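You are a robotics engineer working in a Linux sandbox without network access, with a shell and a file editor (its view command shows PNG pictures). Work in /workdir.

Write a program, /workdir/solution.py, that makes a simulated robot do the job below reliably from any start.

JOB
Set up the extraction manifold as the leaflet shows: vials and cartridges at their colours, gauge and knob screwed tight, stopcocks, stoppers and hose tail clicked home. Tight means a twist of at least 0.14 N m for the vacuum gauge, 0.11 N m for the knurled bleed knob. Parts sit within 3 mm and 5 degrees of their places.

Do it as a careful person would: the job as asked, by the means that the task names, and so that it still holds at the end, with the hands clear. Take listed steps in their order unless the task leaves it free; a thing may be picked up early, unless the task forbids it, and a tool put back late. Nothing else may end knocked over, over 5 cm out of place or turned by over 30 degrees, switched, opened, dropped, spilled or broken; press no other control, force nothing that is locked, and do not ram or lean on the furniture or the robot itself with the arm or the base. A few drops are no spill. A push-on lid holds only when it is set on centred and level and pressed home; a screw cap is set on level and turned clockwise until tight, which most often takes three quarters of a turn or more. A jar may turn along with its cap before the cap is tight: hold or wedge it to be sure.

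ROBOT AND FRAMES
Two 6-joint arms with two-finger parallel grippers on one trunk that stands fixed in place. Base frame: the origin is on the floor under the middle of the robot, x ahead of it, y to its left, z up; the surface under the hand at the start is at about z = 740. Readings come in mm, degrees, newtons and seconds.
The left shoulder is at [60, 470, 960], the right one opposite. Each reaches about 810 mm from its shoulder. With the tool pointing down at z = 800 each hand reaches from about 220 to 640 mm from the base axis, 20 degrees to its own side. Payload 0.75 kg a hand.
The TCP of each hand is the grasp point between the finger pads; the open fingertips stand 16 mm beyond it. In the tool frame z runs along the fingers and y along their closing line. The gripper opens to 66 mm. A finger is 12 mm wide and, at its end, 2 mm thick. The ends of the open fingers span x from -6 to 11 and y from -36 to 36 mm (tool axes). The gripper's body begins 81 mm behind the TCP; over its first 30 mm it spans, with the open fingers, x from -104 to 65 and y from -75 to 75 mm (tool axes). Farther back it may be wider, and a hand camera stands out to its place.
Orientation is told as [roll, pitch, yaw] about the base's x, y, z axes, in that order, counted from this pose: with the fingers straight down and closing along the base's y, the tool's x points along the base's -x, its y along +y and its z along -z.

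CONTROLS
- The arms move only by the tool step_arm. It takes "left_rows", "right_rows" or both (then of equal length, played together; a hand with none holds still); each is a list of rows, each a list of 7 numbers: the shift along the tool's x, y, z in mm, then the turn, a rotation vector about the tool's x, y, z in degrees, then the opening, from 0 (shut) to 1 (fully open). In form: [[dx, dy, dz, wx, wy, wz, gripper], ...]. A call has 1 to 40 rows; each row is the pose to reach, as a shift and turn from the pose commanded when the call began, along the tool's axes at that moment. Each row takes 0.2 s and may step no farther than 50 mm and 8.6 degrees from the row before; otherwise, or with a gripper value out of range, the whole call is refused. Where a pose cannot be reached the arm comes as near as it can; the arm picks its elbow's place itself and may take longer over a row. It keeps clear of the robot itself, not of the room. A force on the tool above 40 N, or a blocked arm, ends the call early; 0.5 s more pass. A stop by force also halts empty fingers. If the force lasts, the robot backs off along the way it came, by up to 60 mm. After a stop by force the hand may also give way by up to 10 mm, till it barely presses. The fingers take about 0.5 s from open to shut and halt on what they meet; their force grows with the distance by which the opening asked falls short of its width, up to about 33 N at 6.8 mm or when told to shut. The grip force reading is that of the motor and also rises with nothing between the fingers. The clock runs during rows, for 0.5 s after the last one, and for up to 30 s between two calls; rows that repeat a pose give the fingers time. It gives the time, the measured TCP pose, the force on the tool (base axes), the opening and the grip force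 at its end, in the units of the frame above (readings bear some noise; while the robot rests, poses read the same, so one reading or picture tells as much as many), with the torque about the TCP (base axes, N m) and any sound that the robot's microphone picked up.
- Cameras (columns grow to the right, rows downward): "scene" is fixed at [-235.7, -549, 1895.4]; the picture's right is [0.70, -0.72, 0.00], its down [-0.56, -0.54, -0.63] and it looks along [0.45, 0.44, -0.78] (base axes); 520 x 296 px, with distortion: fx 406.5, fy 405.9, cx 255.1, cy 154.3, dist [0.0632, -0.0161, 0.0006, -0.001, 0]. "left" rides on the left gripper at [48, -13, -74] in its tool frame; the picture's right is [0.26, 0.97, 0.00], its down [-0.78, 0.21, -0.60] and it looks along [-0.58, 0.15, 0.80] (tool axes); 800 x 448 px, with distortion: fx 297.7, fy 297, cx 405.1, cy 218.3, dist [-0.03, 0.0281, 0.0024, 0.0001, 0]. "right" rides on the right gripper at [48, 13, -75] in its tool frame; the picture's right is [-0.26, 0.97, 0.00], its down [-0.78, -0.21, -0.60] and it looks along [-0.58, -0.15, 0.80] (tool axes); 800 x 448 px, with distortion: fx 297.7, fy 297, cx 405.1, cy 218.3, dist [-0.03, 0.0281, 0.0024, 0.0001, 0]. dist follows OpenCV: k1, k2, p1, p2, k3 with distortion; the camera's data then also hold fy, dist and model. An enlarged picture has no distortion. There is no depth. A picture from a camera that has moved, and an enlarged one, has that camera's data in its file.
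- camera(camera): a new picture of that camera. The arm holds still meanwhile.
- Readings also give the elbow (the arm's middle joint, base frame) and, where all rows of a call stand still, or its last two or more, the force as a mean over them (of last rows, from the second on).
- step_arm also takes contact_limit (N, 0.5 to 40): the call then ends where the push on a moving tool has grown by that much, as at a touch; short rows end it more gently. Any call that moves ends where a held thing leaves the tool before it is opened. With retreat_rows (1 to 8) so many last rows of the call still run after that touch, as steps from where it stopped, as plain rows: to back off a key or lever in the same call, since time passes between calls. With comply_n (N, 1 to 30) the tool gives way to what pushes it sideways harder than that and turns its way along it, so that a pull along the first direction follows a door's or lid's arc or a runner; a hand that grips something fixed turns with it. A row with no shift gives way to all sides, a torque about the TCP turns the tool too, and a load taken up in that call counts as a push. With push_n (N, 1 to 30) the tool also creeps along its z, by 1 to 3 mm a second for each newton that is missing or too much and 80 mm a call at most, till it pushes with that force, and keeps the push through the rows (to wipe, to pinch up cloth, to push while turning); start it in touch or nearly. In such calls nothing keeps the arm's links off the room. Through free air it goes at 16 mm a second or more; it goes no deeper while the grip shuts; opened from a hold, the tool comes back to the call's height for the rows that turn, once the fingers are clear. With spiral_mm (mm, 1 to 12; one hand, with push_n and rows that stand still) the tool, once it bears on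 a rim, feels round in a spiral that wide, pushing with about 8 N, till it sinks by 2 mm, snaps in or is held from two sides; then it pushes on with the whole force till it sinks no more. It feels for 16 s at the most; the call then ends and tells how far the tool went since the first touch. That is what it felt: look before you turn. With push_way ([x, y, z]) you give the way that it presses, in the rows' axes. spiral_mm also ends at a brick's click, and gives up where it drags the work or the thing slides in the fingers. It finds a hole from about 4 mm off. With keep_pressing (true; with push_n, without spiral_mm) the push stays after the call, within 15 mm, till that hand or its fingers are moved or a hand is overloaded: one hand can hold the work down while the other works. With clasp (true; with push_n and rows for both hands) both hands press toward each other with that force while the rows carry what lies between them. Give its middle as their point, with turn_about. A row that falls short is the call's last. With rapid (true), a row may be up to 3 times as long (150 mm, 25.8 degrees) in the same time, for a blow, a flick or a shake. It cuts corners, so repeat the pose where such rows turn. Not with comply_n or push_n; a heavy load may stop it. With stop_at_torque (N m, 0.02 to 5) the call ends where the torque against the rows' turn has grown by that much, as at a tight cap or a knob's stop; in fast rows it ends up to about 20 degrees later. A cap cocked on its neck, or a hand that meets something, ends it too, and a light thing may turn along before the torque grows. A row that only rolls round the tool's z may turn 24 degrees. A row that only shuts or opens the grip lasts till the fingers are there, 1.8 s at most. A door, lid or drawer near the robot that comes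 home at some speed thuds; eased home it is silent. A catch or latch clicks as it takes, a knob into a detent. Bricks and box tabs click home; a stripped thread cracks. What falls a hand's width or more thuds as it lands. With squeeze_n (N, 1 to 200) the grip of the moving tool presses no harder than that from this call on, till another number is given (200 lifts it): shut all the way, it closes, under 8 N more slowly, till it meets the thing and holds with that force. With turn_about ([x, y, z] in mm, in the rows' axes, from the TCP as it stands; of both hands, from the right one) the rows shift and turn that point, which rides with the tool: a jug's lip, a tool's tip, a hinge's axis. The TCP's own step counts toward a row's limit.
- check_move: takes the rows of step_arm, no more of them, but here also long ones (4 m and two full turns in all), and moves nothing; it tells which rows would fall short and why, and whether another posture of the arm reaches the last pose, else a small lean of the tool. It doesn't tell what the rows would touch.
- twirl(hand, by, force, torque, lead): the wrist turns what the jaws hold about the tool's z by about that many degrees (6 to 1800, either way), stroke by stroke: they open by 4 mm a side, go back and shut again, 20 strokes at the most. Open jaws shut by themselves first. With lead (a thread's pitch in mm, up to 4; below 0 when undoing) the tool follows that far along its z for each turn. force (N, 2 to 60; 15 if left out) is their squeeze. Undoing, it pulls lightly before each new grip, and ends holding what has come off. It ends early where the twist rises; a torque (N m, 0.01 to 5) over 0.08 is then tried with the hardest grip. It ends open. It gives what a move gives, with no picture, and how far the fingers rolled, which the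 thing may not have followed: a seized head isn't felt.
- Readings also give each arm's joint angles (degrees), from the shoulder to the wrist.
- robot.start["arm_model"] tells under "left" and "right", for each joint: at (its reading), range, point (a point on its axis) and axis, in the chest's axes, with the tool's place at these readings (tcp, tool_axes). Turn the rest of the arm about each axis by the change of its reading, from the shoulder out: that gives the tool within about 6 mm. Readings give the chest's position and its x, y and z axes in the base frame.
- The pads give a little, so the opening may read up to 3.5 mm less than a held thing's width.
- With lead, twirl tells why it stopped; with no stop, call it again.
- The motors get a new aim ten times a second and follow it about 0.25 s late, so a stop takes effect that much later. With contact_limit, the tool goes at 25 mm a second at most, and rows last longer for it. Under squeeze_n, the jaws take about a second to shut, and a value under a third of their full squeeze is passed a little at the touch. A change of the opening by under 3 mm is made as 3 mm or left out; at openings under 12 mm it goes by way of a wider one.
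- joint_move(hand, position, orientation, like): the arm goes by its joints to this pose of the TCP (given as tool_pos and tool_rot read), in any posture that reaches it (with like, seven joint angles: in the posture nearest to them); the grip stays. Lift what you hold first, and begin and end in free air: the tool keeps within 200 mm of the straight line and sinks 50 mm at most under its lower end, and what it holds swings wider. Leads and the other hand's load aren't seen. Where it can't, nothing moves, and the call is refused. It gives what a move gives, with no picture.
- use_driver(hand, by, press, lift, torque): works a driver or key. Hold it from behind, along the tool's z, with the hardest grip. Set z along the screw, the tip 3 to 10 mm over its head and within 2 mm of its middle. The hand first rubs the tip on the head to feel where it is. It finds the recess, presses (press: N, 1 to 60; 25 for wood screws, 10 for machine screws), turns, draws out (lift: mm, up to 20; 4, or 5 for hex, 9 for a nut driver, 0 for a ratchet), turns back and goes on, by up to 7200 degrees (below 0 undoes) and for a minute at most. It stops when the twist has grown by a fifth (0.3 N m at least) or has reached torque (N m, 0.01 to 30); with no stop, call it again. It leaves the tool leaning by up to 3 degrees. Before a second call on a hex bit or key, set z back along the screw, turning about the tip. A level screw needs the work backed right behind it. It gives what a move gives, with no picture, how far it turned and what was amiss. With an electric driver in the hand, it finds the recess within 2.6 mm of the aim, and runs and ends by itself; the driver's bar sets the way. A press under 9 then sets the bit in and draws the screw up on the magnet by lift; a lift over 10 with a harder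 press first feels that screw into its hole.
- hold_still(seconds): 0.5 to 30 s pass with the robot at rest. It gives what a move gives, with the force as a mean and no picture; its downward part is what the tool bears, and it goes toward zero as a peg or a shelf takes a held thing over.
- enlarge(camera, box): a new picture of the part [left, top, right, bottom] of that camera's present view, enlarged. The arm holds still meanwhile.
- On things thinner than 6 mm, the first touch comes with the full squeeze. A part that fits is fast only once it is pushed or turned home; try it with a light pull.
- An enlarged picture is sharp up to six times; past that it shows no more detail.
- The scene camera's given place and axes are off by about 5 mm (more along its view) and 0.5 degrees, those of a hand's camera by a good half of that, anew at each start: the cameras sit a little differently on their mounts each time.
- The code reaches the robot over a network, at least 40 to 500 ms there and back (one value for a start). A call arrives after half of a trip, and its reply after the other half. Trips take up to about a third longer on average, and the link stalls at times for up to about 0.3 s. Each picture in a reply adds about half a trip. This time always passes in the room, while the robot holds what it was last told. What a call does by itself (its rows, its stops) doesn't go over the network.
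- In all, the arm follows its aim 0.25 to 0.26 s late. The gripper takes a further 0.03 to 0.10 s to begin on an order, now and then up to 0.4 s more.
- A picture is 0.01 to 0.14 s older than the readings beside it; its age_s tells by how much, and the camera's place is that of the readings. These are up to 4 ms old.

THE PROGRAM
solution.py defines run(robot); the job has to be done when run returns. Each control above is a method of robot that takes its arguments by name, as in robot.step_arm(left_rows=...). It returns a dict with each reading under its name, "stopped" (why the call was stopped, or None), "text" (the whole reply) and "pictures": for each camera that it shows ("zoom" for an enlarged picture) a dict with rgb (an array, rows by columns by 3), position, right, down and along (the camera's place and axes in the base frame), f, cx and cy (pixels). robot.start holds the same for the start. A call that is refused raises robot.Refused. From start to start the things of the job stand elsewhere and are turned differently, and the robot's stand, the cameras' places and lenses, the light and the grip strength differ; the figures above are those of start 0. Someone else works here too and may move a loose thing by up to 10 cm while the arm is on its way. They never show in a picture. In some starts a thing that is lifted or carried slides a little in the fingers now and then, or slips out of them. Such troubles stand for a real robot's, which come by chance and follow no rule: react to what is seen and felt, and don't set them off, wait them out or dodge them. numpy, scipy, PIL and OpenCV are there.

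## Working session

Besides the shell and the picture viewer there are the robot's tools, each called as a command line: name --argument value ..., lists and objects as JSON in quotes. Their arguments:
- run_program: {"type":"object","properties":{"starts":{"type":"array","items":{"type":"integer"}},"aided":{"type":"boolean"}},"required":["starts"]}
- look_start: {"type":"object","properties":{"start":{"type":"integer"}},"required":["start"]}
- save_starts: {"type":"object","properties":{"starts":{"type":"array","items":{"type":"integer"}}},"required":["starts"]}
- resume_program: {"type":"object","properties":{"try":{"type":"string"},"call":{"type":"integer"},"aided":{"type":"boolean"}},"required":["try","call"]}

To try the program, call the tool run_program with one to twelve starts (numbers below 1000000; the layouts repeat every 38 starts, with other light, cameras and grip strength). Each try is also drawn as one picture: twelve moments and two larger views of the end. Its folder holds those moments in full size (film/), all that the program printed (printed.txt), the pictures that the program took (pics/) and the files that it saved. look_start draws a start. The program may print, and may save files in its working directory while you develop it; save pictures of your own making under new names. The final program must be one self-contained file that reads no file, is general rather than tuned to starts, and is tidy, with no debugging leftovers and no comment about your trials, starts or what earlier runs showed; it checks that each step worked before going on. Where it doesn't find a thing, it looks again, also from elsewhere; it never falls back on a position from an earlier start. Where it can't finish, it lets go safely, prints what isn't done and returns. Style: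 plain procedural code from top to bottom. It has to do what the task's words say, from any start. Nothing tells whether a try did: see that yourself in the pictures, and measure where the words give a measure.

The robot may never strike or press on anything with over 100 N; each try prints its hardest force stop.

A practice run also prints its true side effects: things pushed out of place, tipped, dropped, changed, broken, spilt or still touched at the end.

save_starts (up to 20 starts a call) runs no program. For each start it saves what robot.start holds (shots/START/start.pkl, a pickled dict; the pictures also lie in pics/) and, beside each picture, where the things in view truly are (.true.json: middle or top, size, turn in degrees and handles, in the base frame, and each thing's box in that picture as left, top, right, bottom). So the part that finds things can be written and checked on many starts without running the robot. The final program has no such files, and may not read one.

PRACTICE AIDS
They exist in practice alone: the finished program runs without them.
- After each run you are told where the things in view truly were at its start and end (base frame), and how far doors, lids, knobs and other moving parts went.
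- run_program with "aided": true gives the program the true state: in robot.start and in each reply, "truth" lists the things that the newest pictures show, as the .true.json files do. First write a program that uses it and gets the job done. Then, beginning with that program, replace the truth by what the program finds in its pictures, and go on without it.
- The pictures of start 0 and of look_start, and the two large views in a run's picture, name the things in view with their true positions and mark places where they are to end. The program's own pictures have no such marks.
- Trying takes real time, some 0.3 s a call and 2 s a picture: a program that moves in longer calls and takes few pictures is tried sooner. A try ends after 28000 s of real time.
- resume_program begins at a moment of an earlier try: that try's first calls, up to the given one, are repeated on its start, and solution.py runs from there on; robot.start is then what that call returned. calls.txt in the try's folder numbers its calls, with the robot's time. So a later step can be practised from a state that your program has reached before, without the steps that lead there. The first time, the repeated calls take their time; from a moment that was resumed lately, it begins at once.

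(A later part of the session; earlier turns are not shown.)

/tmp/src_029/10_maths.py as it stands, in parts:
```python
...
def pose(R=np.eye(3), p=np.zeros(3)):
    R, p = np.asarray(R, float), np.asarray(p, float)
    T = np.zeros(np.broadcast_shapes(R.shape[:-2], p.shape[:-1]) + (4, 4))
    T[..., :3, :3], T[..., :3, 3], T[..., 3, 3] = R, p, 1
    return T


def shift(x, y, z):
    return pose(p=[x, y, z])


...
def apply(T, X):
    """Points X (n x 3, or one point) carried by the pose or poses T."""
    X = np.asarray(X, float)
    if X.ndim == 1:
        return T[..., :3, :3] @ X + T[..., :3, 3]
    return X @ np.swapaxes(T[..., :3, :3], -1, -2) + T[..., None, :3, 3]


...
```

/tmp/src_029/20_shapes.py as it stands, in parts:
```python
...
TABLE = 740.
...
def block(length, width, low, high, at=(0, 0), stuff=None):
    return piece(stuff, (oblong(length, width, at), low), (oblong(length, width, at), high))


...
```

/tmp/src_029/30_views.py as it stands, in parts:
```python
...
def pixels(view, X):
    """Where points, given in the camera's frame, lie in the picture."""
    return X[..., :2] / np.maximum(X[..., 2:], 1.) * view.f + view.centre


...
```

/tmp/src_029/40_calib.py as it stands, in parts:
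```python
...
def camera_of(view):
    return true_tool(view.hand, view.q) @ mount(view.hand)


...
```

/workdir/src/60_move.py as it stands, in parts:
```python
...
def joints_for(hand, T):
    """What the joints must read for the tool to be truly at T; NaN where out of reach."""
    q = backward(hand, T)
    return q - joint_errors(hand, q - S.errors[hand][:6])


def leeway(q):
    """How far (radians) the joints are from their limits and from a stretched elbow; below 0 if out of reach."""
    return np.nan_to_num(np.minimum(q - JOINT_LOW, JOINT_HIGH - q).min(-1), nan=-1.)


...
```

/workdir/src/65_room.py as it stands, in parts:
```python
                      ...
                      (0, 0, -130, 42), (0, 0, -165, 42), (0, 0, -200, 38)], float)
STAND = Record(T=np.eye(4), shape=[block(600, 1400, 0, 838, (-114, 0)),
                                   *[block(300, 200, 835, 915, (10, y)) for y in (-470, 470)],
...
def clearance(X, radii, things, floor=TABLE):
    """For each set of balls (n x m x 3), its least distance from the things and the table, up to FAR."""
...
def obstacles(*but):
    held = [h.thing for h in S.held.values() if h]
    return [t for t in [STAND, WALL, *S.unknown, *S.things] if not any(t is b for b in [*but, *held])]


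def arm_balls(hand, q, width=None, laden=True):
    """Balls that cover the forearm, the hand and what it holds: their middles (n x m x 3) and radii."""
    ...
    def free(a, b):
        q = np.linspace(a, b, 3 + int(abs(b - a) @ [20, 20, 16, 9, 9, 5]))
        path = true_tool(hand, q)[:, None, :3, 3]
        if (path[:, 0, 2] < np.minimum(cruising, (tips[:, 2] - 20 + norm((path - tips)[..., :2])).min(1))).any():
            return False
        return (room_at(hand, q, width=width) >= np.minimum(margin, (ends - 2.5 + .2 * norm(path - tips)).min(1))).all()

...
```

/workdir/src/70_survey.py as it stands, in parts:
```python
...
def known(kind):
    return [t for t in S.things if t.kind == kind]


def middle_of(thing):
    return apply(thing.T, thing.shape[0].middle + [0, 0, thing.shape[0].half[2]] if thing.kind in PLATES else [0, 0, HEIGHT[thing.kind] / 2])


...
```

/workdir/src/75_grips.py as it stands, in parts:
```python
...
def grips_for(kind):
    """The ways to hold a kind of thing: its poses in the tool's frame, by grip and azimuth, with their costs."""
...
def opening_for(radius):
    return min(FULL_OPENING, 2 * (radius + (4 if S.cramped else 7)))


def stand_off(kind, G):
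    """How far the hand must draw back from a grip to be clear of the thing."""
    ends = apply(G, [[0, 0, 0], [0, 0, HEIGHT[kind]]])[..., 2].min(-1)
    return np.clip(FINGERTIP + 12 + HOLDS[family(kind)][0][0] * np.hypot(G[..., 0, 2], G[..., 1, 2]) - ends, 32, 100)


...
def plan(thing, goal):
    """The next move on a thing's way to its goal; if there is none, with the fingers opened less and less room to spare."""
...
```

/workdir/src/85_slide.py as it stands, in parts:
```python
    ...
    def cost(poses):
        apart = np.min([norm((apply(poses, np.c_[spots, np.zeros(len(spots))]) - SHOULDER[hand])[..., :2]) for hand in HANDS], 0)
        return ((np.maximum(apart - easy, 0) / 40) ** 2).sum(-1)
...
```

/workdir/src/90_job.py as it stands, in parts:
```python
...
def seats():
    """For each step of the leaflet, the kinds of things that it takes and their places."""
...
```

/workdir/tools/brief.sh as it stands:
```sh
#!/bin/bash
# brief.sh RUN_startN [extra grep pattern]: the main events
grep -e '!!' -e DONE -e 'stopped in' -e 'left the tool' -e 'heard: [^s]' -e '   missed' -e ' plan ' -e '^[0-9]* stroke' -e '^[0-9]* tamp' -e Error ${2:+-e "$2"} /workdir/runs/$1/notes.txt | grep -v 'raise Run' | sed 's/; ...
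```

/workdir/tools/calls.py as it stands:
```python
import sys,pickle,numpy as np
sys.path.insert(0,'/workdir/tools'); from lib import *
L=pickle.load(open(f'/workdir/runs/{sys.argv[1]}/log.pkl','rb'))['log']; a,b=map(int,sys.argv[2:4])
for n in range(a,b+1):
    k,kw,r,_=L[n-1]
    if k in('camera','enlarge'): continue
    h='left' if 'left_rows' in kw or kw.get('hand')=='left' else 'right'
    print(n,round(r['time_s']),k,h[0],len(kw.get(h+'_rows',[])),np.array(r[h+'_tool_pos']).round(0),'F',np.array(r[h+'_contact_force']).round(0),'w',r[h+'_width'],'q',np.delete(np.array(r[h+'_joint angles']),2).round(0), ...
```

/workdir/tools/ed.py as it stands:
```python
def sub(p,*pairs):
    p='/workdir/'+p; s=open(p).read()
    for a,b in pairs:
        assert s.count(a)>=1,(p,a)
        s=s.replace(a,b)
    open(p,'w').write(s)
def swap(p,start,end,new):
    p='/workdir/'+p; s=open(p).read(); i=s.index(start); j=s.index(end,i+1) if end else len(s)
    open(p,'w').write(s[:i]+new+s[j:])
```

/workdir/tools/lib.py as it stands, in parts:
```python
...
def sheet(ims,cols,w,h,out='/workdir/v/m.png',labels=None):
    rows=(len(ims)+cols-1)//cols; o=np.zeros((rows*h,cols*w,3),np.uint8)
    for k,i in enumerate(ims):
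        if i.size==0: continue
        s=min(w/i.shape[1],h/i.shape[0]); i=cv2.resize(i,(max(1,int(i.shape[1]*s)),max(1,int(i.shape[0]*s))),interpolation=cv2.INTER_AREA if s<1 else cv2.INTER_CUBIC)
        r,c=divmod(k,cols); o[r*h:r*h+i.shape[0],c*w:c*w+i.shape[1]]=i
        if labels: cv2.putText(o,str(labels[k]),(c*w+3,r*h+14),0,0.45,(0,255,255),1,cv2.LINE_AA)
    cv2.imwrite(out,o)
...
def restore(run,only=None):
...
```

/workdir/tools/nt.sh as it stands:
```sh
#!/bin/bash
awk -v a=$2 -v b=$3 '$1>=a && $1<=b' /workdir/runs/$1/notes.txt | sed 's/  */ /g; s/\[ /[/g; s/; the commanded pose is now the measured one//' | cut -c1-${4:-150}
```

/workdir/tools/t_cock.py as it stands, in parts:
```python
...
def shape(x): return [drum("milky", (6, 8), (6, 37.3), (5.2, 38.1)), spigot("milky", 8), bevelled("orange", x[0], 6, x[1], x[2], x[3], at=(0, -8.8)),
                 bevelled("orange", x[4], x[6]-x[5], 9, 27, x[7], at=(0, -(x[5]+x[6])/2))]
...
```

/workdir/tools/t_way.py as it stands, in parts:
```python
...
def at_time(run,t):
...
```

View /workdir/v/m.png

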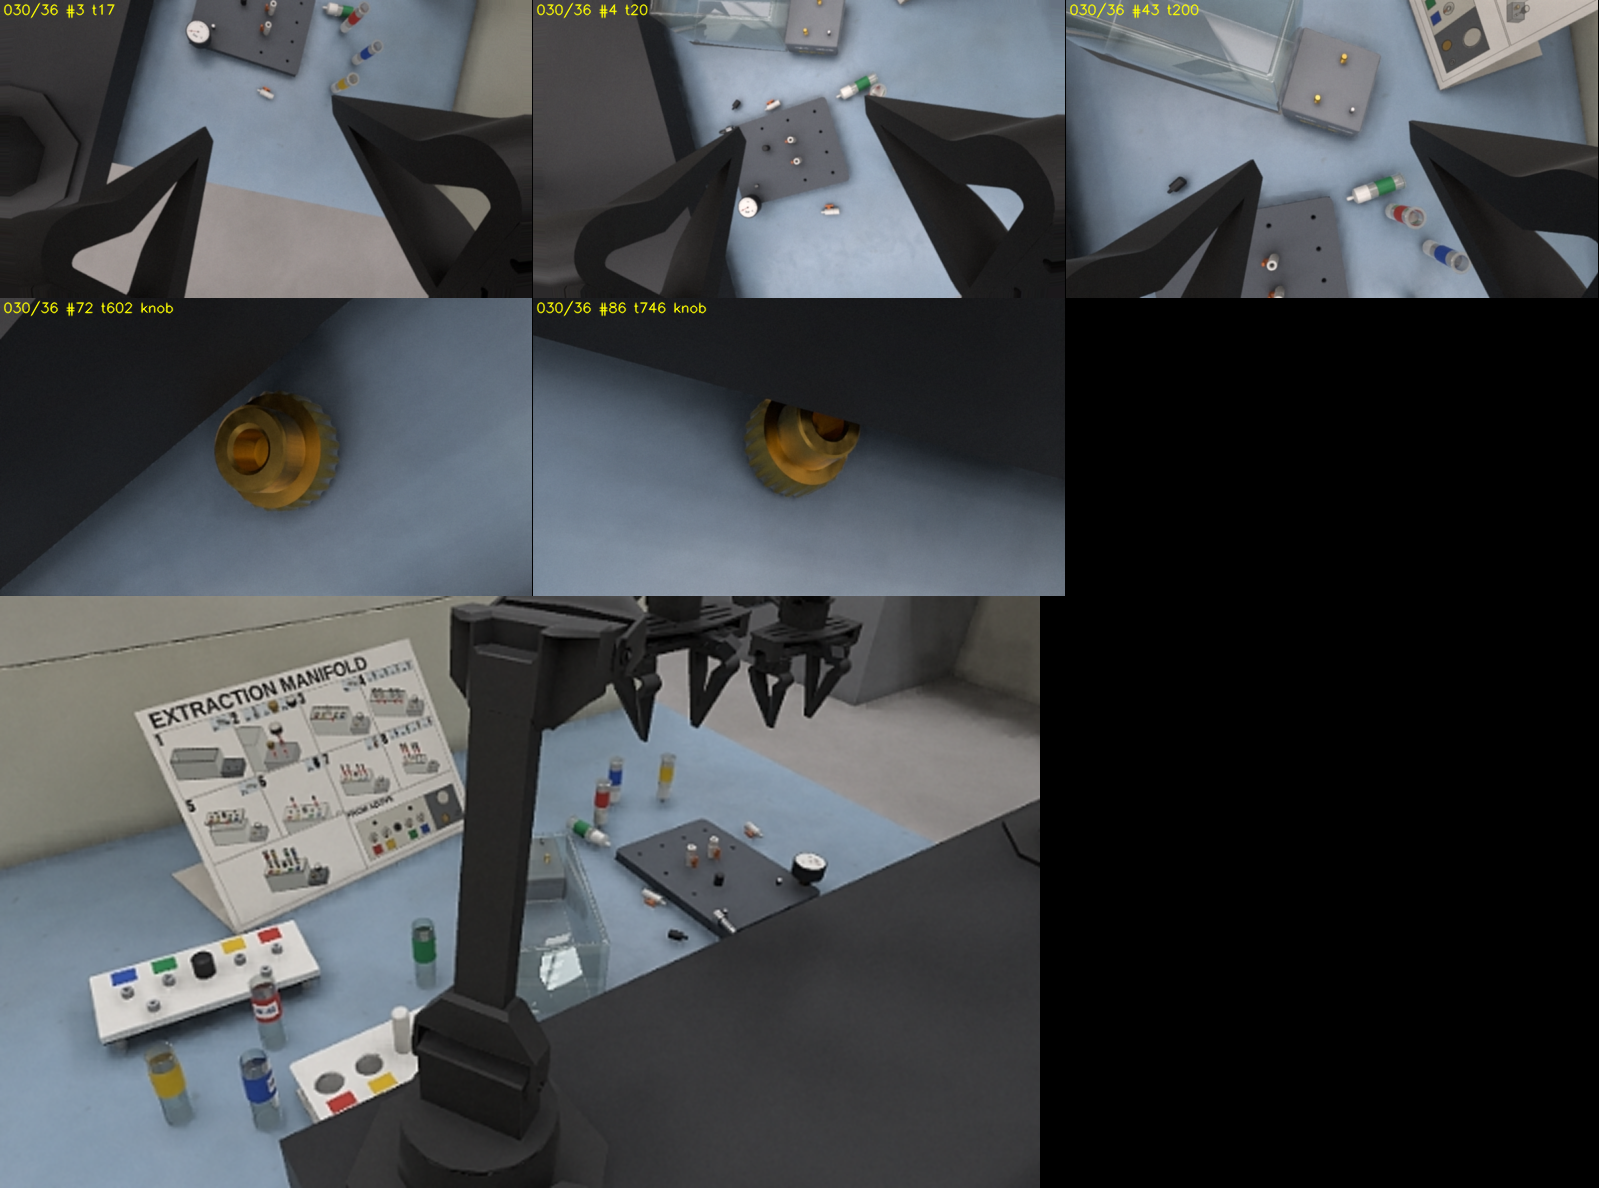

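```bash
cd /workdir; cat tools/t_stand.py | head -40; python - <<'E'
import json
for n in (36,1024):
  for c in ('scene','left','right'):
    d=json.load(open(f'/workdir/shots/{n}/pics/000_{c}.true.json'))
    if c=='scene' and n==36: print(str(d)[:300])
    L=d if isinstance(d,list) else [x for v in d.values() if isinstance(v,list) for x in v]
    print(n,c,[(o['name'],o.get('centre')) for o in L if isinstance(o,dict) and any(k in o['name'] for k in('knob','tray','hose','gauge'))])
E
python tools/calls.py 030_start36 318 330
```

```text
import sys; sys.path.insert(0,'/workdir/tools')
from lib import *
OLD=Record(T=np.eye(4), shape=[block(600, 1400, 0, 835, (-115, 0))])
out=[]
for f in sorted(glob.glob('/workdir/runs/02[1-9]*/log.pkl')):
    run=f.split('/')[3]
    try: D,_=restore(run,[])
    except Exception as e: continue
    S.held=dict.fromkeys(HANDS); S.errors={h:np.zeros(15) for h in HANDS}
    for i,(k,kw,r,_) in enumerate(D['log']):
        if k!='step_arm': continue
        h='left' if 'left_rows' in kw else 'right'
        p=r[h+'_tool_pos']
        if p[0]>400 and abs(p[1])>120 or p[2]>930: continue
        q=np.array(r[h+'_joint angles'])[[0,1,3,4,5,6]]*joint_signs(h)
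        X,rad=arm_balls(h,q[None],r[h+'_width'],False); d=distance_to(OLD,X[0])-rad; j=d.argmin(); bad="robot's body" in r['text']
        if d[j]<22 or bad: out.append((round(float(d[j]),1),bad,run,i,X[0,j].round(),rad[j],np.round(p)))
out.sort(key=lambda o:o[0]); last=None
for o in out:
    key=(o[2],o[3]//15)
    if o[1] or key!=last: print(*o)
    last=key
{'time_s': 0.0, 'things': [{'name': 'glass manifold chamber', 'centre': [400.0, 185.0, 797.0], 'size': [348.0, 110.0, 115.0], 'yaw': -25.0, 'tilt': 0, 'foot_top_z': [740.0, 855.0], 'box': [258, 118, 305, 213]}, {'name': 'vial carrier', 'centre': [264.0, 446.0, 788.0], 'size': [220.0, 90.0, 96.0], 'y
36 scene []
36 left []
36 right []
1024 scene []
1024 left []
1024 right []
319 715 step_arm r 17 [ 235. -100.  920.] F [ 8. 13. -1.] w 16.0 q [ 55.  32.  77.  21.  99. -27.] 
320 719 step_arm r 16 [ 224. -140.  957.] F [ 9.  9. -1.] w 16.0 q [46. 17. 97. 34. 90. 75.] 
321 723 step_arm r 16 [ 217. -153.  788.] F [0. 0. 1.] w 16.0 q [ 43.  34. 111.  44.  65.  92.] 
322 724 step_arm r 1 [ 216. -154.  788.] F [ 1.  1. -0.] w 0.0 q [ 43.  34. 111.  44.  65.  92.] 
323 727 step_arm r 11 [ 192. -138.  759.] F [7. 2. 5.] w 0.0 q [ 47.  38. 112.  50.  60.  90.] 
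324 728 step_arm r 6 [ 192. -138.  759.] F [ 1. -2.  6.] w 0.0 q [ 47.  38. 112.  50.  60.  90.] 
325 730 step_arm r 6 [ 192. -138.  758.] F [-0. -2.  5.] w 0.0 q [ 47.  38. 112.  49.  60.  89.] 
326 732 step_arm r 6 [ 192. -138.  758.] F [ 1. -3.  8.] w 0.0 q [ 47.  38. 112.  49.  60.  89.] 
327 734 step_arm r 15 [ 199. -130.  758.] F [4. 4. 3.] w 0.0 q [ 47.  39. 109.  49.  62.  95.] stopped in row 9 (right hand):
328 735 step_arm r 2 [ 199. -130.  758.] F [3. 3. 2.] w 0.0 q [ 47.  39. 109.  49.  62.  95.] 
329 736 step_arm r 1 [ 198. -130.  759.] F [-1. -1.  7.] w 11.5 q [ 47.  39. 109.  49.  62.  96.] 
330 739 step_arm r 10 [ 217. -141.  781.] F [-1. -2.  1.] w 14.0 q [ 44.  36. 109.  45.  65.  97.] 
```

```bash
cd /workdir; cat > /tmp/st.py <<'E'
import sys; sys.path.insert(0,'/workdir/tools')
from lib import *
D,V=restore('030_start36',[]); ims=[];labels=[]
for n in (3,4,41,42,71,73,75,85,87):
    v=V[n]; im=cv2.imread(f'/workdir/runs/030_start36/views/{n}.png',-1)[...,2::-1].copy(); im=(255*(im/255)**.55).astype(np.uint8); C=inv(camera_of(v))
    for (x,z),col in (((180,835),(0,255,0)),((180,740),(0,0,255)),((160,740),(255,0,255)),((180,790),(255,255,0))):
        P=apply(C,np.c_[np.full(200,x),np.linspace(-600,400,200),np.full(200,z)]); P=P[P[:,2]>20]
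        for u in pixels(v,P): cv2.circle(im,tuple(np.rint(u.clip(-1e4,1e4)).astype(int)),2,col,-1)
    ims.append(im); labels.append(f'{n} eye {camera_of(v)[:3,3].round()}')
sheet(ims,3,533,298,labels=labels)
E
python /tmp/st.py
```

```text
(no output)
```

View /workdir/v/m.png

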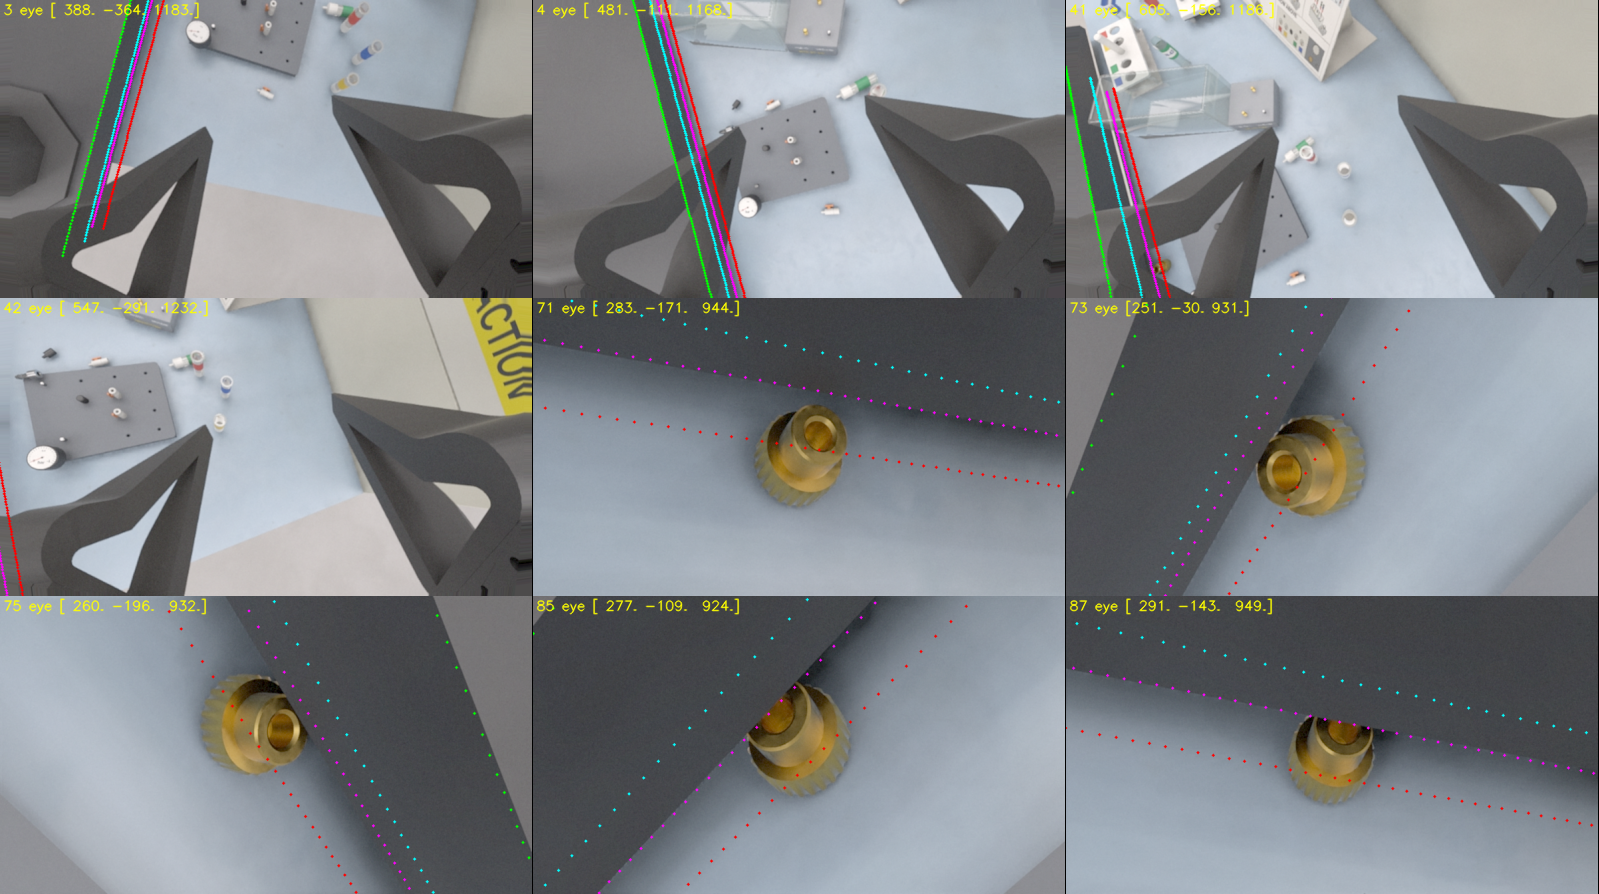

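```bash
cd /workdir; cat > /tmp/st2.py <<'E'
import sys; sys.path.insert(0,'/workdir/tools')
from t_way import *
import lib
D,V,v=at_time('030_start36',602); 
k=known('knob')[0]; print(k.T[:3,3],middle_of(k))
k.tried=[]
for front,low in ((186,0),(186,772),(183,772),(180,775)):
    STAND.shape[0]=block(600,1400,low,838,(front-300,0))
    for dx in (0,-6,-10):
        T=k.T; k.T=shift(dx,0,0)@T
        print(front,low,dx); m=plan(k,seats()[1][0][1])
        if m: print('   ',S.cramped,(k.T@inv(m.G))[:3,2:].T, joints_for(m.hand,k.T@inv(m.G))/DEG)
        k.T=T
E
python /tmp/st2.py
```

```text
[187.61 -94.   764.01] [187.66 -93.93 752.01]
186 0 0
0 no grip knob inf 1.08
0 no grip knob inf 1.00
0 no grip knob inf 1.00
186 0 -6
0 no grip knob inf 1.08
0 no grip knob inf 1.00
0 no grip knob inf 1.00
186 0 -10
0 no grip knob inf 1.08
0 no grip knob inf 1.00
0 no grip knob inf 1.00
186 772 0
0 no grip knob inf 1.08
0 no grip knob inf 1.00
0 no grip knob inf 1.00
186 772 -6
0 no grip knob inf 1.08
0 no grip knob inf 1.00
0 no grip knob inf 1.00
186 772 -10
0 no grip knob inf 1.08
0 no grip knob inf 1.00
0 no grip knob inf 1.00
183 772 0
0 no grip knob inf 1.08
0 no grip knob inf 1.00
0 plan knob right tilt 150 height 17.75 grip 2.65 take 9.61 total 29.18 direct inf ('lying', array([356., -56., 771.]))
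    2.5 [[ -0.49  -0.06  -0.87]
 [196.61 -92.72 758.4 ]] [59.4  41.76 93.26 22.72 68.12 37.48]
183 772 -6
0 no grip knob inf 1.08
0 no grip knob inf 1.00
0 no grip knob inf 1.00
183 772 -10
0 no grip knob inf 1.08
0 no grip knob inf 1.00
0 no grip knob inf 1.00
180 775 0
0 no grip knob inf 1.08
0 plan knob right tilt 150 height 17.75 grip 2.65 take 8.70 total 50.32 direct inf ('lying', array([425.,  23., 753.]))
    1 [[ -0.49   0.07  -0.87]
 [196.62 -95.09 758.38]] [57.43 38.71 99.93 29.23 60.77 44.27]
180 775 -6
0 no grip knob inf 1.08
0 no grip knob inf 1.00
0 no grip knob inf 1.00
180 775 -10
0 no grip knob inf 1.08
0 no grip knob inf 1.00
0 no grip knob inf 1.00
```

```bash
cd /workdir; cat > tools/t_why.py <<'E'
"""dev: t_why.py RUN t kind [index]: the least bad grips of a thing, and what limits them"""
import sys; sys.path.insert(0,'/workdir/tools')
from t_way import *
def why(thing,n=12,cramped=1):
    S.cramped=cramped; g=grips_for(thing.kind); rows=[]
    for hand in HANDS:
        for k in range(len(g.tilt)):
            ok=np.isfinite(g.cost[k]); T=thing.T@inv(g.G[k]); op=opening_for(g.radius[k]); back=stand_off(thing.kind,g.G[k])
            q=joints_for(hand,np.stack([T,T@pose(p=-back[:,None]*EZ),shift(0,0,25)@T])); free=leeway(q).min(0)/DEG
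            for a in np.flatnonzero(ok&(free>-12)&(T[:,2,2]<.2)):
                X,rad=arm_balls(hand,q[0,a][None],op,False)
                rooms={'table':float((X[0,:,2]-rad).min()-TABLE)}
                for t in obstacles(thing):
                    r=clearance(X,rad,[t],-1e3)[0]
                    if r<12: rooms[getattr(t,'kind','STAND')]=float(r)
                rows.append((min(min(rooms.values()),free[a]+1),hand,int(g.tilt[k]),float(g.height[k]),round(float(g.radius[k])),T[a,:3,2],q[0,a]/DEG,round(free[a]),{k_:round(v,1) for k_,v in rooms.items() if v<12}))
    rows.sort(key=lambda r:-r[0])
    for r in rows[:n]: print(round(r[0],1),*r[1:])
if __name__=='__main__':
    D,V,v=at_time(sys.argv[1],float(sys.argv[2]))
    ts=[t for t in known(sys.argv[3])]; t=ts[int(sys.argv[4]) if len(sys.argv)>4 else 0]; print([middle_of(t) for t in ts]); why(t)
E
python - <<'E'
import sys; sys.path.insert(0,'/workdir/tools')
from ed import *
sub('src/65_room.py',('block(600, 1400, 0, 838, (-114, 0)),','block(600, 1400, 772, 838, (-116, 0)), block(600, 1400, 0, 772, (-150, 0)),'))
E
python tools/t_why.py 030_start36 602 knob; sed -n 1,80p src/20_shapes.py
```

```text
[array([187.66, -93.93, 752.01])]
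1.6 right -140 17.75 13 [-0.63 -0.08 -0.77] [  56.79   46.78   87.48   27.33   77.85 -145.82] 19 {'table': 1.6, 'STAND': 4.8, 'tray': 7.1}
1.5 right -140 17.75 13 [-0.63  0.08 -0.77] [  54.21   43.04   95.93   35.03   69.3  -141.15] 22 {'table': 1.5, 'STAND': 5.3, 'tray': 7.0}
1.4 right -140 6.0 9 [-0.63  0.08 -0.77] [  54.21   41.37   96.26   34.7    70.36 -140.29] 24 {'STAND': 1.4}
1.4 right 150 17.75 13 [-0.49 -0.06 -0.87] [59.4  41.76 93.26 22.72 68.12 37.48] 24 {'table': 2.6, 'STAND': 1.4, 'stopper': 5.8}
1.3 right 150 17.75 13 [-0.49  0.07 -0.87] [57.43 38.71 99.93 29.23 60.77 44.27] 27 {'table': 2.6, 'STAND': 1.3, 'stopper': 10.7}
1.2 right -140 6.0 9 [-0.63 -0.08 -0.77] [  56.79   45.21   87.82   27.19   78.92 -145.2 ] 20 {'STAND': 1.2}
1.0 right -150 17.75 13 [-0.49  0.07 -0.87] [  57.8    38.29  100.33   29.38   60.65 -135.48] 27 {'table': 2.2, 'STAND': 1.0}
0.7 right 150 6.0 9 [-0.49  0.07 -0.87] [ 57.43  37.06 100.11  28.79  62.02  45.15] 28 {'STAND': 0.7}
0.6 right -150 17.75 13 [-0.49 -0.06 -0.87] [  59.7    41.26   93.86   22.87   67.93 -142.35] 24 {'table': 2.2, 'STAND': 0.6}
0.4 right 150 6.0 9 [-0.49 -0.06 -0.87] [59.4  40.19 93.45 22.47 69.37 38.11] 25 {'STAND': 0.4}
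0.3 right 140 6.0 9 [-0.63  0.08 -0.77] [53.9  41.86 95.82 34.55 70.45 39.5 ] 24 {'STAND': 2.2, 'tray': 9.8, 'stopper': 0.3}
0.2 right -150 6.0 9 [-0.49  0.07 -0.87] [  57.8    36.64  100.5    28.93   61.91 -134.58] 29 {'STAND': 0.2}


# ------------------------------------------------------------------ the shapes of things

TABLE = 740.
COLOUR_PLACES = {"red": -84., "yellow": -40., "green": 40., "blue": 84.}
CIRCLE = 1.002 * np.stack([np.cos(np.arange(36) * 10 * DEG), np.sin(np.arange(36) * 10 * DEG)], 1)


def piece(stuff, *layers):
    """A convex piece of one material (None: not looked for), spanned by outlines (n x 2) at heights."""
    points = np.vstack([np.c_[outline, np.full(len(outline), z)] for outline, z in layers])
    least, most = points.min(0), points.max(0)
    return Record(stuff=stuff, points=points, low=least[2], high=most[2], least=least, most=most, middle=(least + most) / 2,
                  half=(most - least) / 2, round=len(layers[0][0]) == len(CIRCLE), solid=most[2] > least[2])


def hollow(outline):
    """A piece that is seen but not touched."""
    outline.solid = False
    return outline


def drum(stuff, *profile, at=(0, 0)):
    """A round piece from pairs of radius and height."""
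    return piece(stuff, *[(CIRCLE * radius + at, z) for radius, z in profile])


def oblong(length, width, at=(0, 0), corner=0.):
    signs = np.array([[1, 1], [-1, 1], [-1, -1], [1, -1]])
    if corner == 0:
        return signs * [length / 2, width / 2] + at
    arc = CIRCLE[0:10:3] * corner + [length / 2 - corner, width / 2 - corner]
    return np.vstack([arc * s for s in signs]) + at


def finger(side, width):
    """One finger of a gripper that is so far open, in the tool's frame: its blade and its knuckle."""
    def layer(x0, x1, y0, y1, z):
        return oblong(x1 - x0, y1 - y0, ((x0 + x1) / 2, side * (width + y0 + y1) / 2)), z
    waist = layer(-21.3, 18, 5, 25.7, -38)
    knuckle = [layer(-26, 21.6 + 12 * np.cos(a), 6, 31, -57 - 12 * np.sin(a)) for a in np.arange(-3, 3) * .5]
    return [piece("black", layer(-2.7, 7.2, -.1, 1.7, 16.5), waist), piece("black", layer(-21.3, 10, 5, 25.7, -38), *knuckle)]


def bevelled(stuff, length, width, low, high, bevel, corner=0., at=(0, 0)):
    inner, outer = oblong(length - 2 * bevel, width - 2 * bevel, at, corner), oblong(length, width, at, corner)
    return piece(stuff, (inner, low), (outer, low + bevel), (outer, high - bevel), (inner, high))


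def colour_squares(length, width, y, z):
    return [piece(colour, (oblong(length, width, (x, y)), z)) for colour, x in COLOUR_PLACES.items()]


def block(length, width, low, high, at=(0, 0), stuff=None):
    return piece(stuff, (oblong(length, width, at), low), (oblong(length, width, at), high))


def lattice(length, width, columns, rows, at=(0, 0), rim=False):
    points = np.stack(np.meshgrid(np.linspace(-.5, .5, columns), np.linspace(-.5, .5, rows)), -1).reshape(-1, 2)
    return points[(abs(points).max(1) > .49) | (not rim)] * [length, width] + at


PORTS = {colour: (x, 0.) for colour, x in COLOUR_PLACES.items()}
SPARE_PORTS = [(-62., 36.), (62., 36.)]
STUDS = {"gauge": (180.3, 28.2), "knob": (162.3, -32.), "hose tail": (208.3, -32.)}
TRAY_HOLES = [(x, y) for y in (90, 30) for x in (-66, -22, 22, 66)] + [(-66, -30), (-22, -30)]
TRAY_PEGS = [(50, -75), (-66, -88), (-16, -88)]
TRAY_TOP, BLOCK_TOP, RIM, COVER_TOP, COVER_UNDERSIDE, PORT_TOP, CARRIER_TOP = 18., 40., 115., 38., 26., 48., 42.


def spigot(stuff, length):
    return drum(stuff, (1.5, 0), (2.35, .9), (2.35, length))


def cartridge(colour):
    return [drum(colour, (11.2, 44), (11.2, 70)), drum("milky", (3, 10), (11, 12.5), (11, 44)), spigot("milky", 10),
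            drum("clear", (11, 70), (11, 83.8)), drum("clear", (13.5, 83.8), (13.5, 85))]
```

```bash
cd /workdir; W=170 tools/brief.sh 030_start28 | tail -2; grep -n "stopper" runs/030_start28/notes.txt | grep -v "no grip\| off \|inspect" | cut -c1-170 | tail -42
```

```text
 1267 plan stopper left tilt 30 h21.50 total 4.04 ; -> 1312
 1324 plan stopper right tilt -120 h14.50 total 20.77 ('lying', ([307., 13., 746.])); 1346 !! the stopper is not where it was; 1376 !! there is no grip for the stopper;******* 1484 plan stopper right tilt 100 h11 total 27.51 ('lying', ([290., -27., 746.])); 1516 >> 737 the held thing left the tool; 1516 !! the fingers missed the stopper; 1516 !! STOP the fingers missed the stopper;
43:196 seen stopper plugged 0.81 [ 344. -124.  764.] 0
44:196 seen stopper lying 0.70 [532.  -9. 747.] 90
395:1267 plan stopper left tilt 30 height 21.50 grip 1.36 take 2.76 total 4.04 direct 4.04 False
396:1276   refit stopper 0.80 0.80 93 [-0.33 -0.06  0.38] [-0.08  0.33 -0.43] [ -0.    -0.01   1.   751.24]
400:1286   grip stopper 0 0.92 92 [ 0.52 -0.04 -0.57] [0.77 0.97 1.12]
402:1292   grip stopper 0 0.92 93 [ 0.09  0.05 -0.14] [-0.35  0.04 -0.14]
414:1312   refit stopper 0.81 0.81 95 [ 0.04 -0.35  0.36] [ 0.34  0.32 -1.35] [ -0.     0.01   1.   870.85]
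416:1312 DONE stopper
418:1324 seen stopper lying 0.95 [530. -10. 746.] 90
421:1324 plan stopper right tilt -120 height 14.50 grip 2.21 take 7.80 total 20.77 direct inf ('lying', array([307.,  13., 746.]))
422:1346   refit stopper 0.00 0.00 114 [-0.02 -0.18 -0.  ] [-0.01  0.    0.  ] [ -1.     0.09   0.   745.91]
423:1346 !! the stopper is not where it was
425:1368 seen stopper lying 0.81 [605. -76. 747.] 89
427:1376 seen stopper lying 0.95 [605. -75. 747.] 90
432:1376 shove stopper left 285 inf 8.43 [-0.17  0.99  0.  ] [ -2.31 -20.    -2.55] [ -6.15 -11.4 ]
433:1376 shove stopper right 285 inf 8.43 [-0.17  0.99  0.  ] [ -2.31 -20.    -2.55] [ -6.15 -11.4 ]
436:1387 seen stopper lying 0.93 [605. -75. 747.] 90
441:1387 shove stopper left 269 inf 14.90 [-0.77  0.64  0.  ] [ 16.08 -20.44  -2.5 ] [-15.12  24.56]
442:1387 shove stopper right 269 inf 14.90 [-0.77  0.64  0.  ] [ 16.08 -20.44  -2.5 ] [-15.12  24.56]
445:1398 seen stopper lying 0.94 [604. -75. 747.] 90
450:1398 shove stopper left 243 inf 8.44 [-0.17  0.99  0.  ] [  8.49 -16.31  -2.49] [13.79 -6.06]
451:1398 shove stopper right 243 inf 8.44 [-0.17  0.99  0.  ] [  8.49 -16.31  -2.49] [13.79 -6.06]
454:1414 seen stopper lying 0.70 [603. -75. 746.] 91
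459:1414 shove stopper left 239 inf 16.16 [-0.77  0.64  0.  ] [ 15.07 -10.8   -2.61] [ 7.05 -2.43]
460:1414 shove stopper right 239 inf 16.16 [-0.77  0.64  0.  ] [ 15.07 -10.8   -2.61] [ 7.05 -2.43]
463:1426 seen stopper lying 0.70 [604. -75. 747.] 91
468:1426 shove stopper left 392 inf 14.66 [-0.94  0.34  0.  ] [ 17.53 -10.47  -2.72] [13.55 -3.46]
469:1426 shove stopper right 392 inf 14.66 [-0.94  0.34  0.  ] [ 17.53 -10.47  -2.72] [13.55 -3.46]
472:1442 seen stopper lying 0.89 [604. -75. 748.] 90
477:1442 shove stopper left 381 inf 9.26 [-0.77  0.64  0.  ] [ 14.47 -11.86  -2.57] [0.58 7.89]
478:1442 shove stopper right 381 inf 9.26 [-0.77  0.64  0.  ] [ 14.47 -11.86  -2.57] [0.58 7.89]
481:1457 seen stopper lying 0.93 [604. -75. 748.] 91
486:1457 shove stopper left 505 inf 9.40 [-0.77  0.64  0.  ] [14.2  -3.55 -2.7 ] [ -5.15 -27.11]
487:1457 shove stopper right 505 inf 9.40 [-0.77  0.64  0.  ] [14.2  -3.55 -2.7 ] [ -5.15 -27.11]
490:1470 seen stopper lying 0.75 [603. -75. 748.] 89
495:1470 shove stopper left 464 inf 7.28 [-0.17  0.99  0.  ] [  5.05 -16.08  -2.53] [-14.96  22.05]
496:1470 shove stopper right 464 inf 7.28 [-0.17  0.99  0.  ] [  5.05 -16.08  -2.53] [-14.96  22.05]
499:1484 seen stopper lying 0.73 [603. -76. 748.] 90
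503:1484 plan stopper right tilt 100 height 11.00 grip 2.50 take 16.84 total 27.51 direct inf ('lying', array([290., -27., 746.]))
504:1505   refit stopper 0.91 0.91 103 [ 0.95 -0.01 -0.35] [ 0.38 -0.26  0.2 ] [ -1.     0.09   0.01 747.76]
511:1516 !! the fingers missed the stopper
512:1516 !! STOP the fingers missed the stopper
```

```bash
cd /workdir; python tools/t_why.py 030_start28 1387 stopper 1; python tools/show.py c3 o 030_start28 t1376 t1505; tools/nt.sh 030_start28 1484 1520 170; python tools/calls.py 030_start28 728 740
```

```text
[array([465.23, 118.44, 883.85]), array([604.69, -75.18, 746.9 ])]
-2.9 right 70 21.5 6 [ 0.18  0.38 -0.91] [29.8  68.07 36.57 18.3  54.55 97.8 ] -3 {'table': 0.8, 'yellow cartridge': -2.7, 'green cartridge': -2.9}
-3.4 right 70 18.0 6 [ 0.18  0.38 -0.91] [30.11 68.62 35.44 18.07 55.02 98.36] -3 {'table': 0.8, 'yellow cartridge': -0.7, 'green cartridge': -3.4}
-3.7 right 70 14.5 6 [ 0.18  0.38 -0.91] [30.43 69.21 34.24 17.84 55.52 98.92] -4 {'table': 0.8, 'yellow cartridge': -1.7, 'green cartridge': -3.7}
-3.7 right 70 11.0 6 [ 0.18  0.38 -0.91] [30.74 69.85 32.95 17.6  56.06 99.48] -4 {'table': 0.9, 'yellow cartridge': -3.1, 'green cartridge': -3.7}
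-4.3 right 60 21.5 6 [ 0.33  0.57 -0.75] [28.06 58.8  63.22 46.5  27.14 62.99] 7 {'table': -4.3, 'yellow cartridge': -3.6, 'blue cartridge': 12.0, 'green cartridge': -1.6}
-5.0 right 60 11.0 6 [ 0.13  0.54 -0.83] [27.54 68.32 39.15 32.15 51.87 86.86] -3 {'table': 0.3, 'yellow cartridge': -5.0, 'green cartridge': -2.6}
-5.0 right 60 14.5 6 [ 0.13  0.54 -0.83] [27.21 67.91 40.01 32.42 51.65 86.24] -2 {'table': 0.3, 'yellow cartridge': -5.0, 'green cartridge': -0.4}
-5.1 right 100 14.5 6 [ 0.51 -0.08 -0.85] [ 42.29  71.6   31.36 -26.67  58.67 133.12] -6 {'table': -1.3, 'green cartridge': -2.8}
-5.5 right -60 18.0 6 [ 0.33  0.57 -0.75] [  28.66   58.33   63.43   45.81   26.95 -115.87] 7 {'table': -2.8, 'yellow cartridge': -5.5, 'green cartridge': -3.5}
-5.9 right 60 21.5 6 [ 0.51  0.6  -0.61] [29.44 56.24 75.64 99.6  13.86  3.34] -2 {'table': -5.9, 'tray': 3.1, 'red cartridge': 10.3, 'yellow cartridge': -1.8, 'blue cartridge': -5.8, 'green cartridge': -5.7}
-6.0 right 60 18.0 6 [ 0.33  0.57 -0.75] [28.32 58.5  63.43 46.23 27.04 63.45] 7 {'table': -2.4, 'yellow cartridge': -6.0, 'green cartridge': -3.9}
-6.1 right -50 18.0 6 [ 0.26  0.7  -0.66] [  25.24   60.88   62.15   64.46   33.95 -134.74] 5 {'table': -3.3, 'yellow cartridge': -6.1, 'blue cartridge': 0.0}
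1484 inspect stopper [603. -75. 748.] [('lying', 0.73), ('lying', 0.63), ('lying', 0.39)]
1484 seen stopper lying 0.73 [603. -76. 748.] 90
1484 off stopper [-342.76 60.17 -121.53 -101.3 44.77 105.61]
1484 no grip stopper inf 0.72
1484 no grip stopper inf 0.79
1484 plan stopper right tilt 100 height 11.00 grip 2.50 take 16.84 total 27.51 direct inf ('lying', array([290., -27., 746.]))
1505 refit stopper 0.91 0.91 103 [0.95 -0.01 -0.35] [0.38 -0.26 0.2 ] [-1. 0.09 0.01 747.76]
1509 arrive [0.89 -1.61 -1.99]
1511 arrive [1.05 -1.5 -1.85]
1512 arrive [1.11 -1.45 -1.93]
1514 arrive [-0.5 0.27 -1.76]
1516 >> 737 step_arm stopped in row 1 (right hand): the held thing left the tool
1516 closed 0.00 of 13.00 18.70
1516 !! the fingers missed the stopper
1516 !! STOP the fingers missed the stopper
728 1498 step_arm r 17 [538. -69. 847.] F [-10. -10.   2.] w 20.5 q [ 50.  50.  61. -42.  54. -21.] 
729 1502 step_arm r 16 [564. -73. 840.] F [-7. -8.  2.] w 20.5 q [ 47.  54.  53. -36.  56.  83.] 
730 1505 step_arm r 14 [579. -76. 789.] F [ 1. -1.  0.] w 20.5 q [ 45.  61.  49. -35.  52. 144.] 
732 1507 step_arm r 6 [584. -77. 778.] F [ 2.  2. -1.] w 20.5 q [ 45.  63.  46. -35.  52. 144.] 
733 1509 step_arm r 9 [598. -76. 761.] F [ 9. 11.  1.] w 20.8 q [ 44.  68.  40. -35.  53. 142.] 
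734 1511 step_arm r 5 [597. -76. 761.] F [2. 4. 2.] w 20.5 q [ 44.  68.  40. -35.  52. 142.] 
735 1512 step_arm r 5 [597. -76. 761.] F [-12.  -9.   2.] w 20.5 q [ 44.  68.  40. -34.  53. 142.] 
736 1514 step_arm r 5 [599. -78. 761.] F [-10.  -9.   3.] w 20.8 q [ 44.  68.  40. -34.  53. 142.] 
737 1516 step_arm r 1 [600. -76. 766.] F [-17. -17.   4.] w 0.0 q [ 44.  68.  39. -34.  53. 141.] stopped in row 1 (right hand):
738 1517 step_arm l 2 [ 277.  561. 1080.] F [ 1. -1.  1.] w 26.7 q [-23. -25. 110.   0.  92.   8.] 
739 1518 step_arm l 2 [ 277.  561. 1080.] F [ 4. -1.  4.] w 26.7 q [-23. -25. 110.   0.  92.   8.] 
740 1519 step_arm r 2 [601. -75. 767.] F [-8. -8.  1.] w 0.0 q [ 44.  68.  39. -34.  53. 141.] 
```

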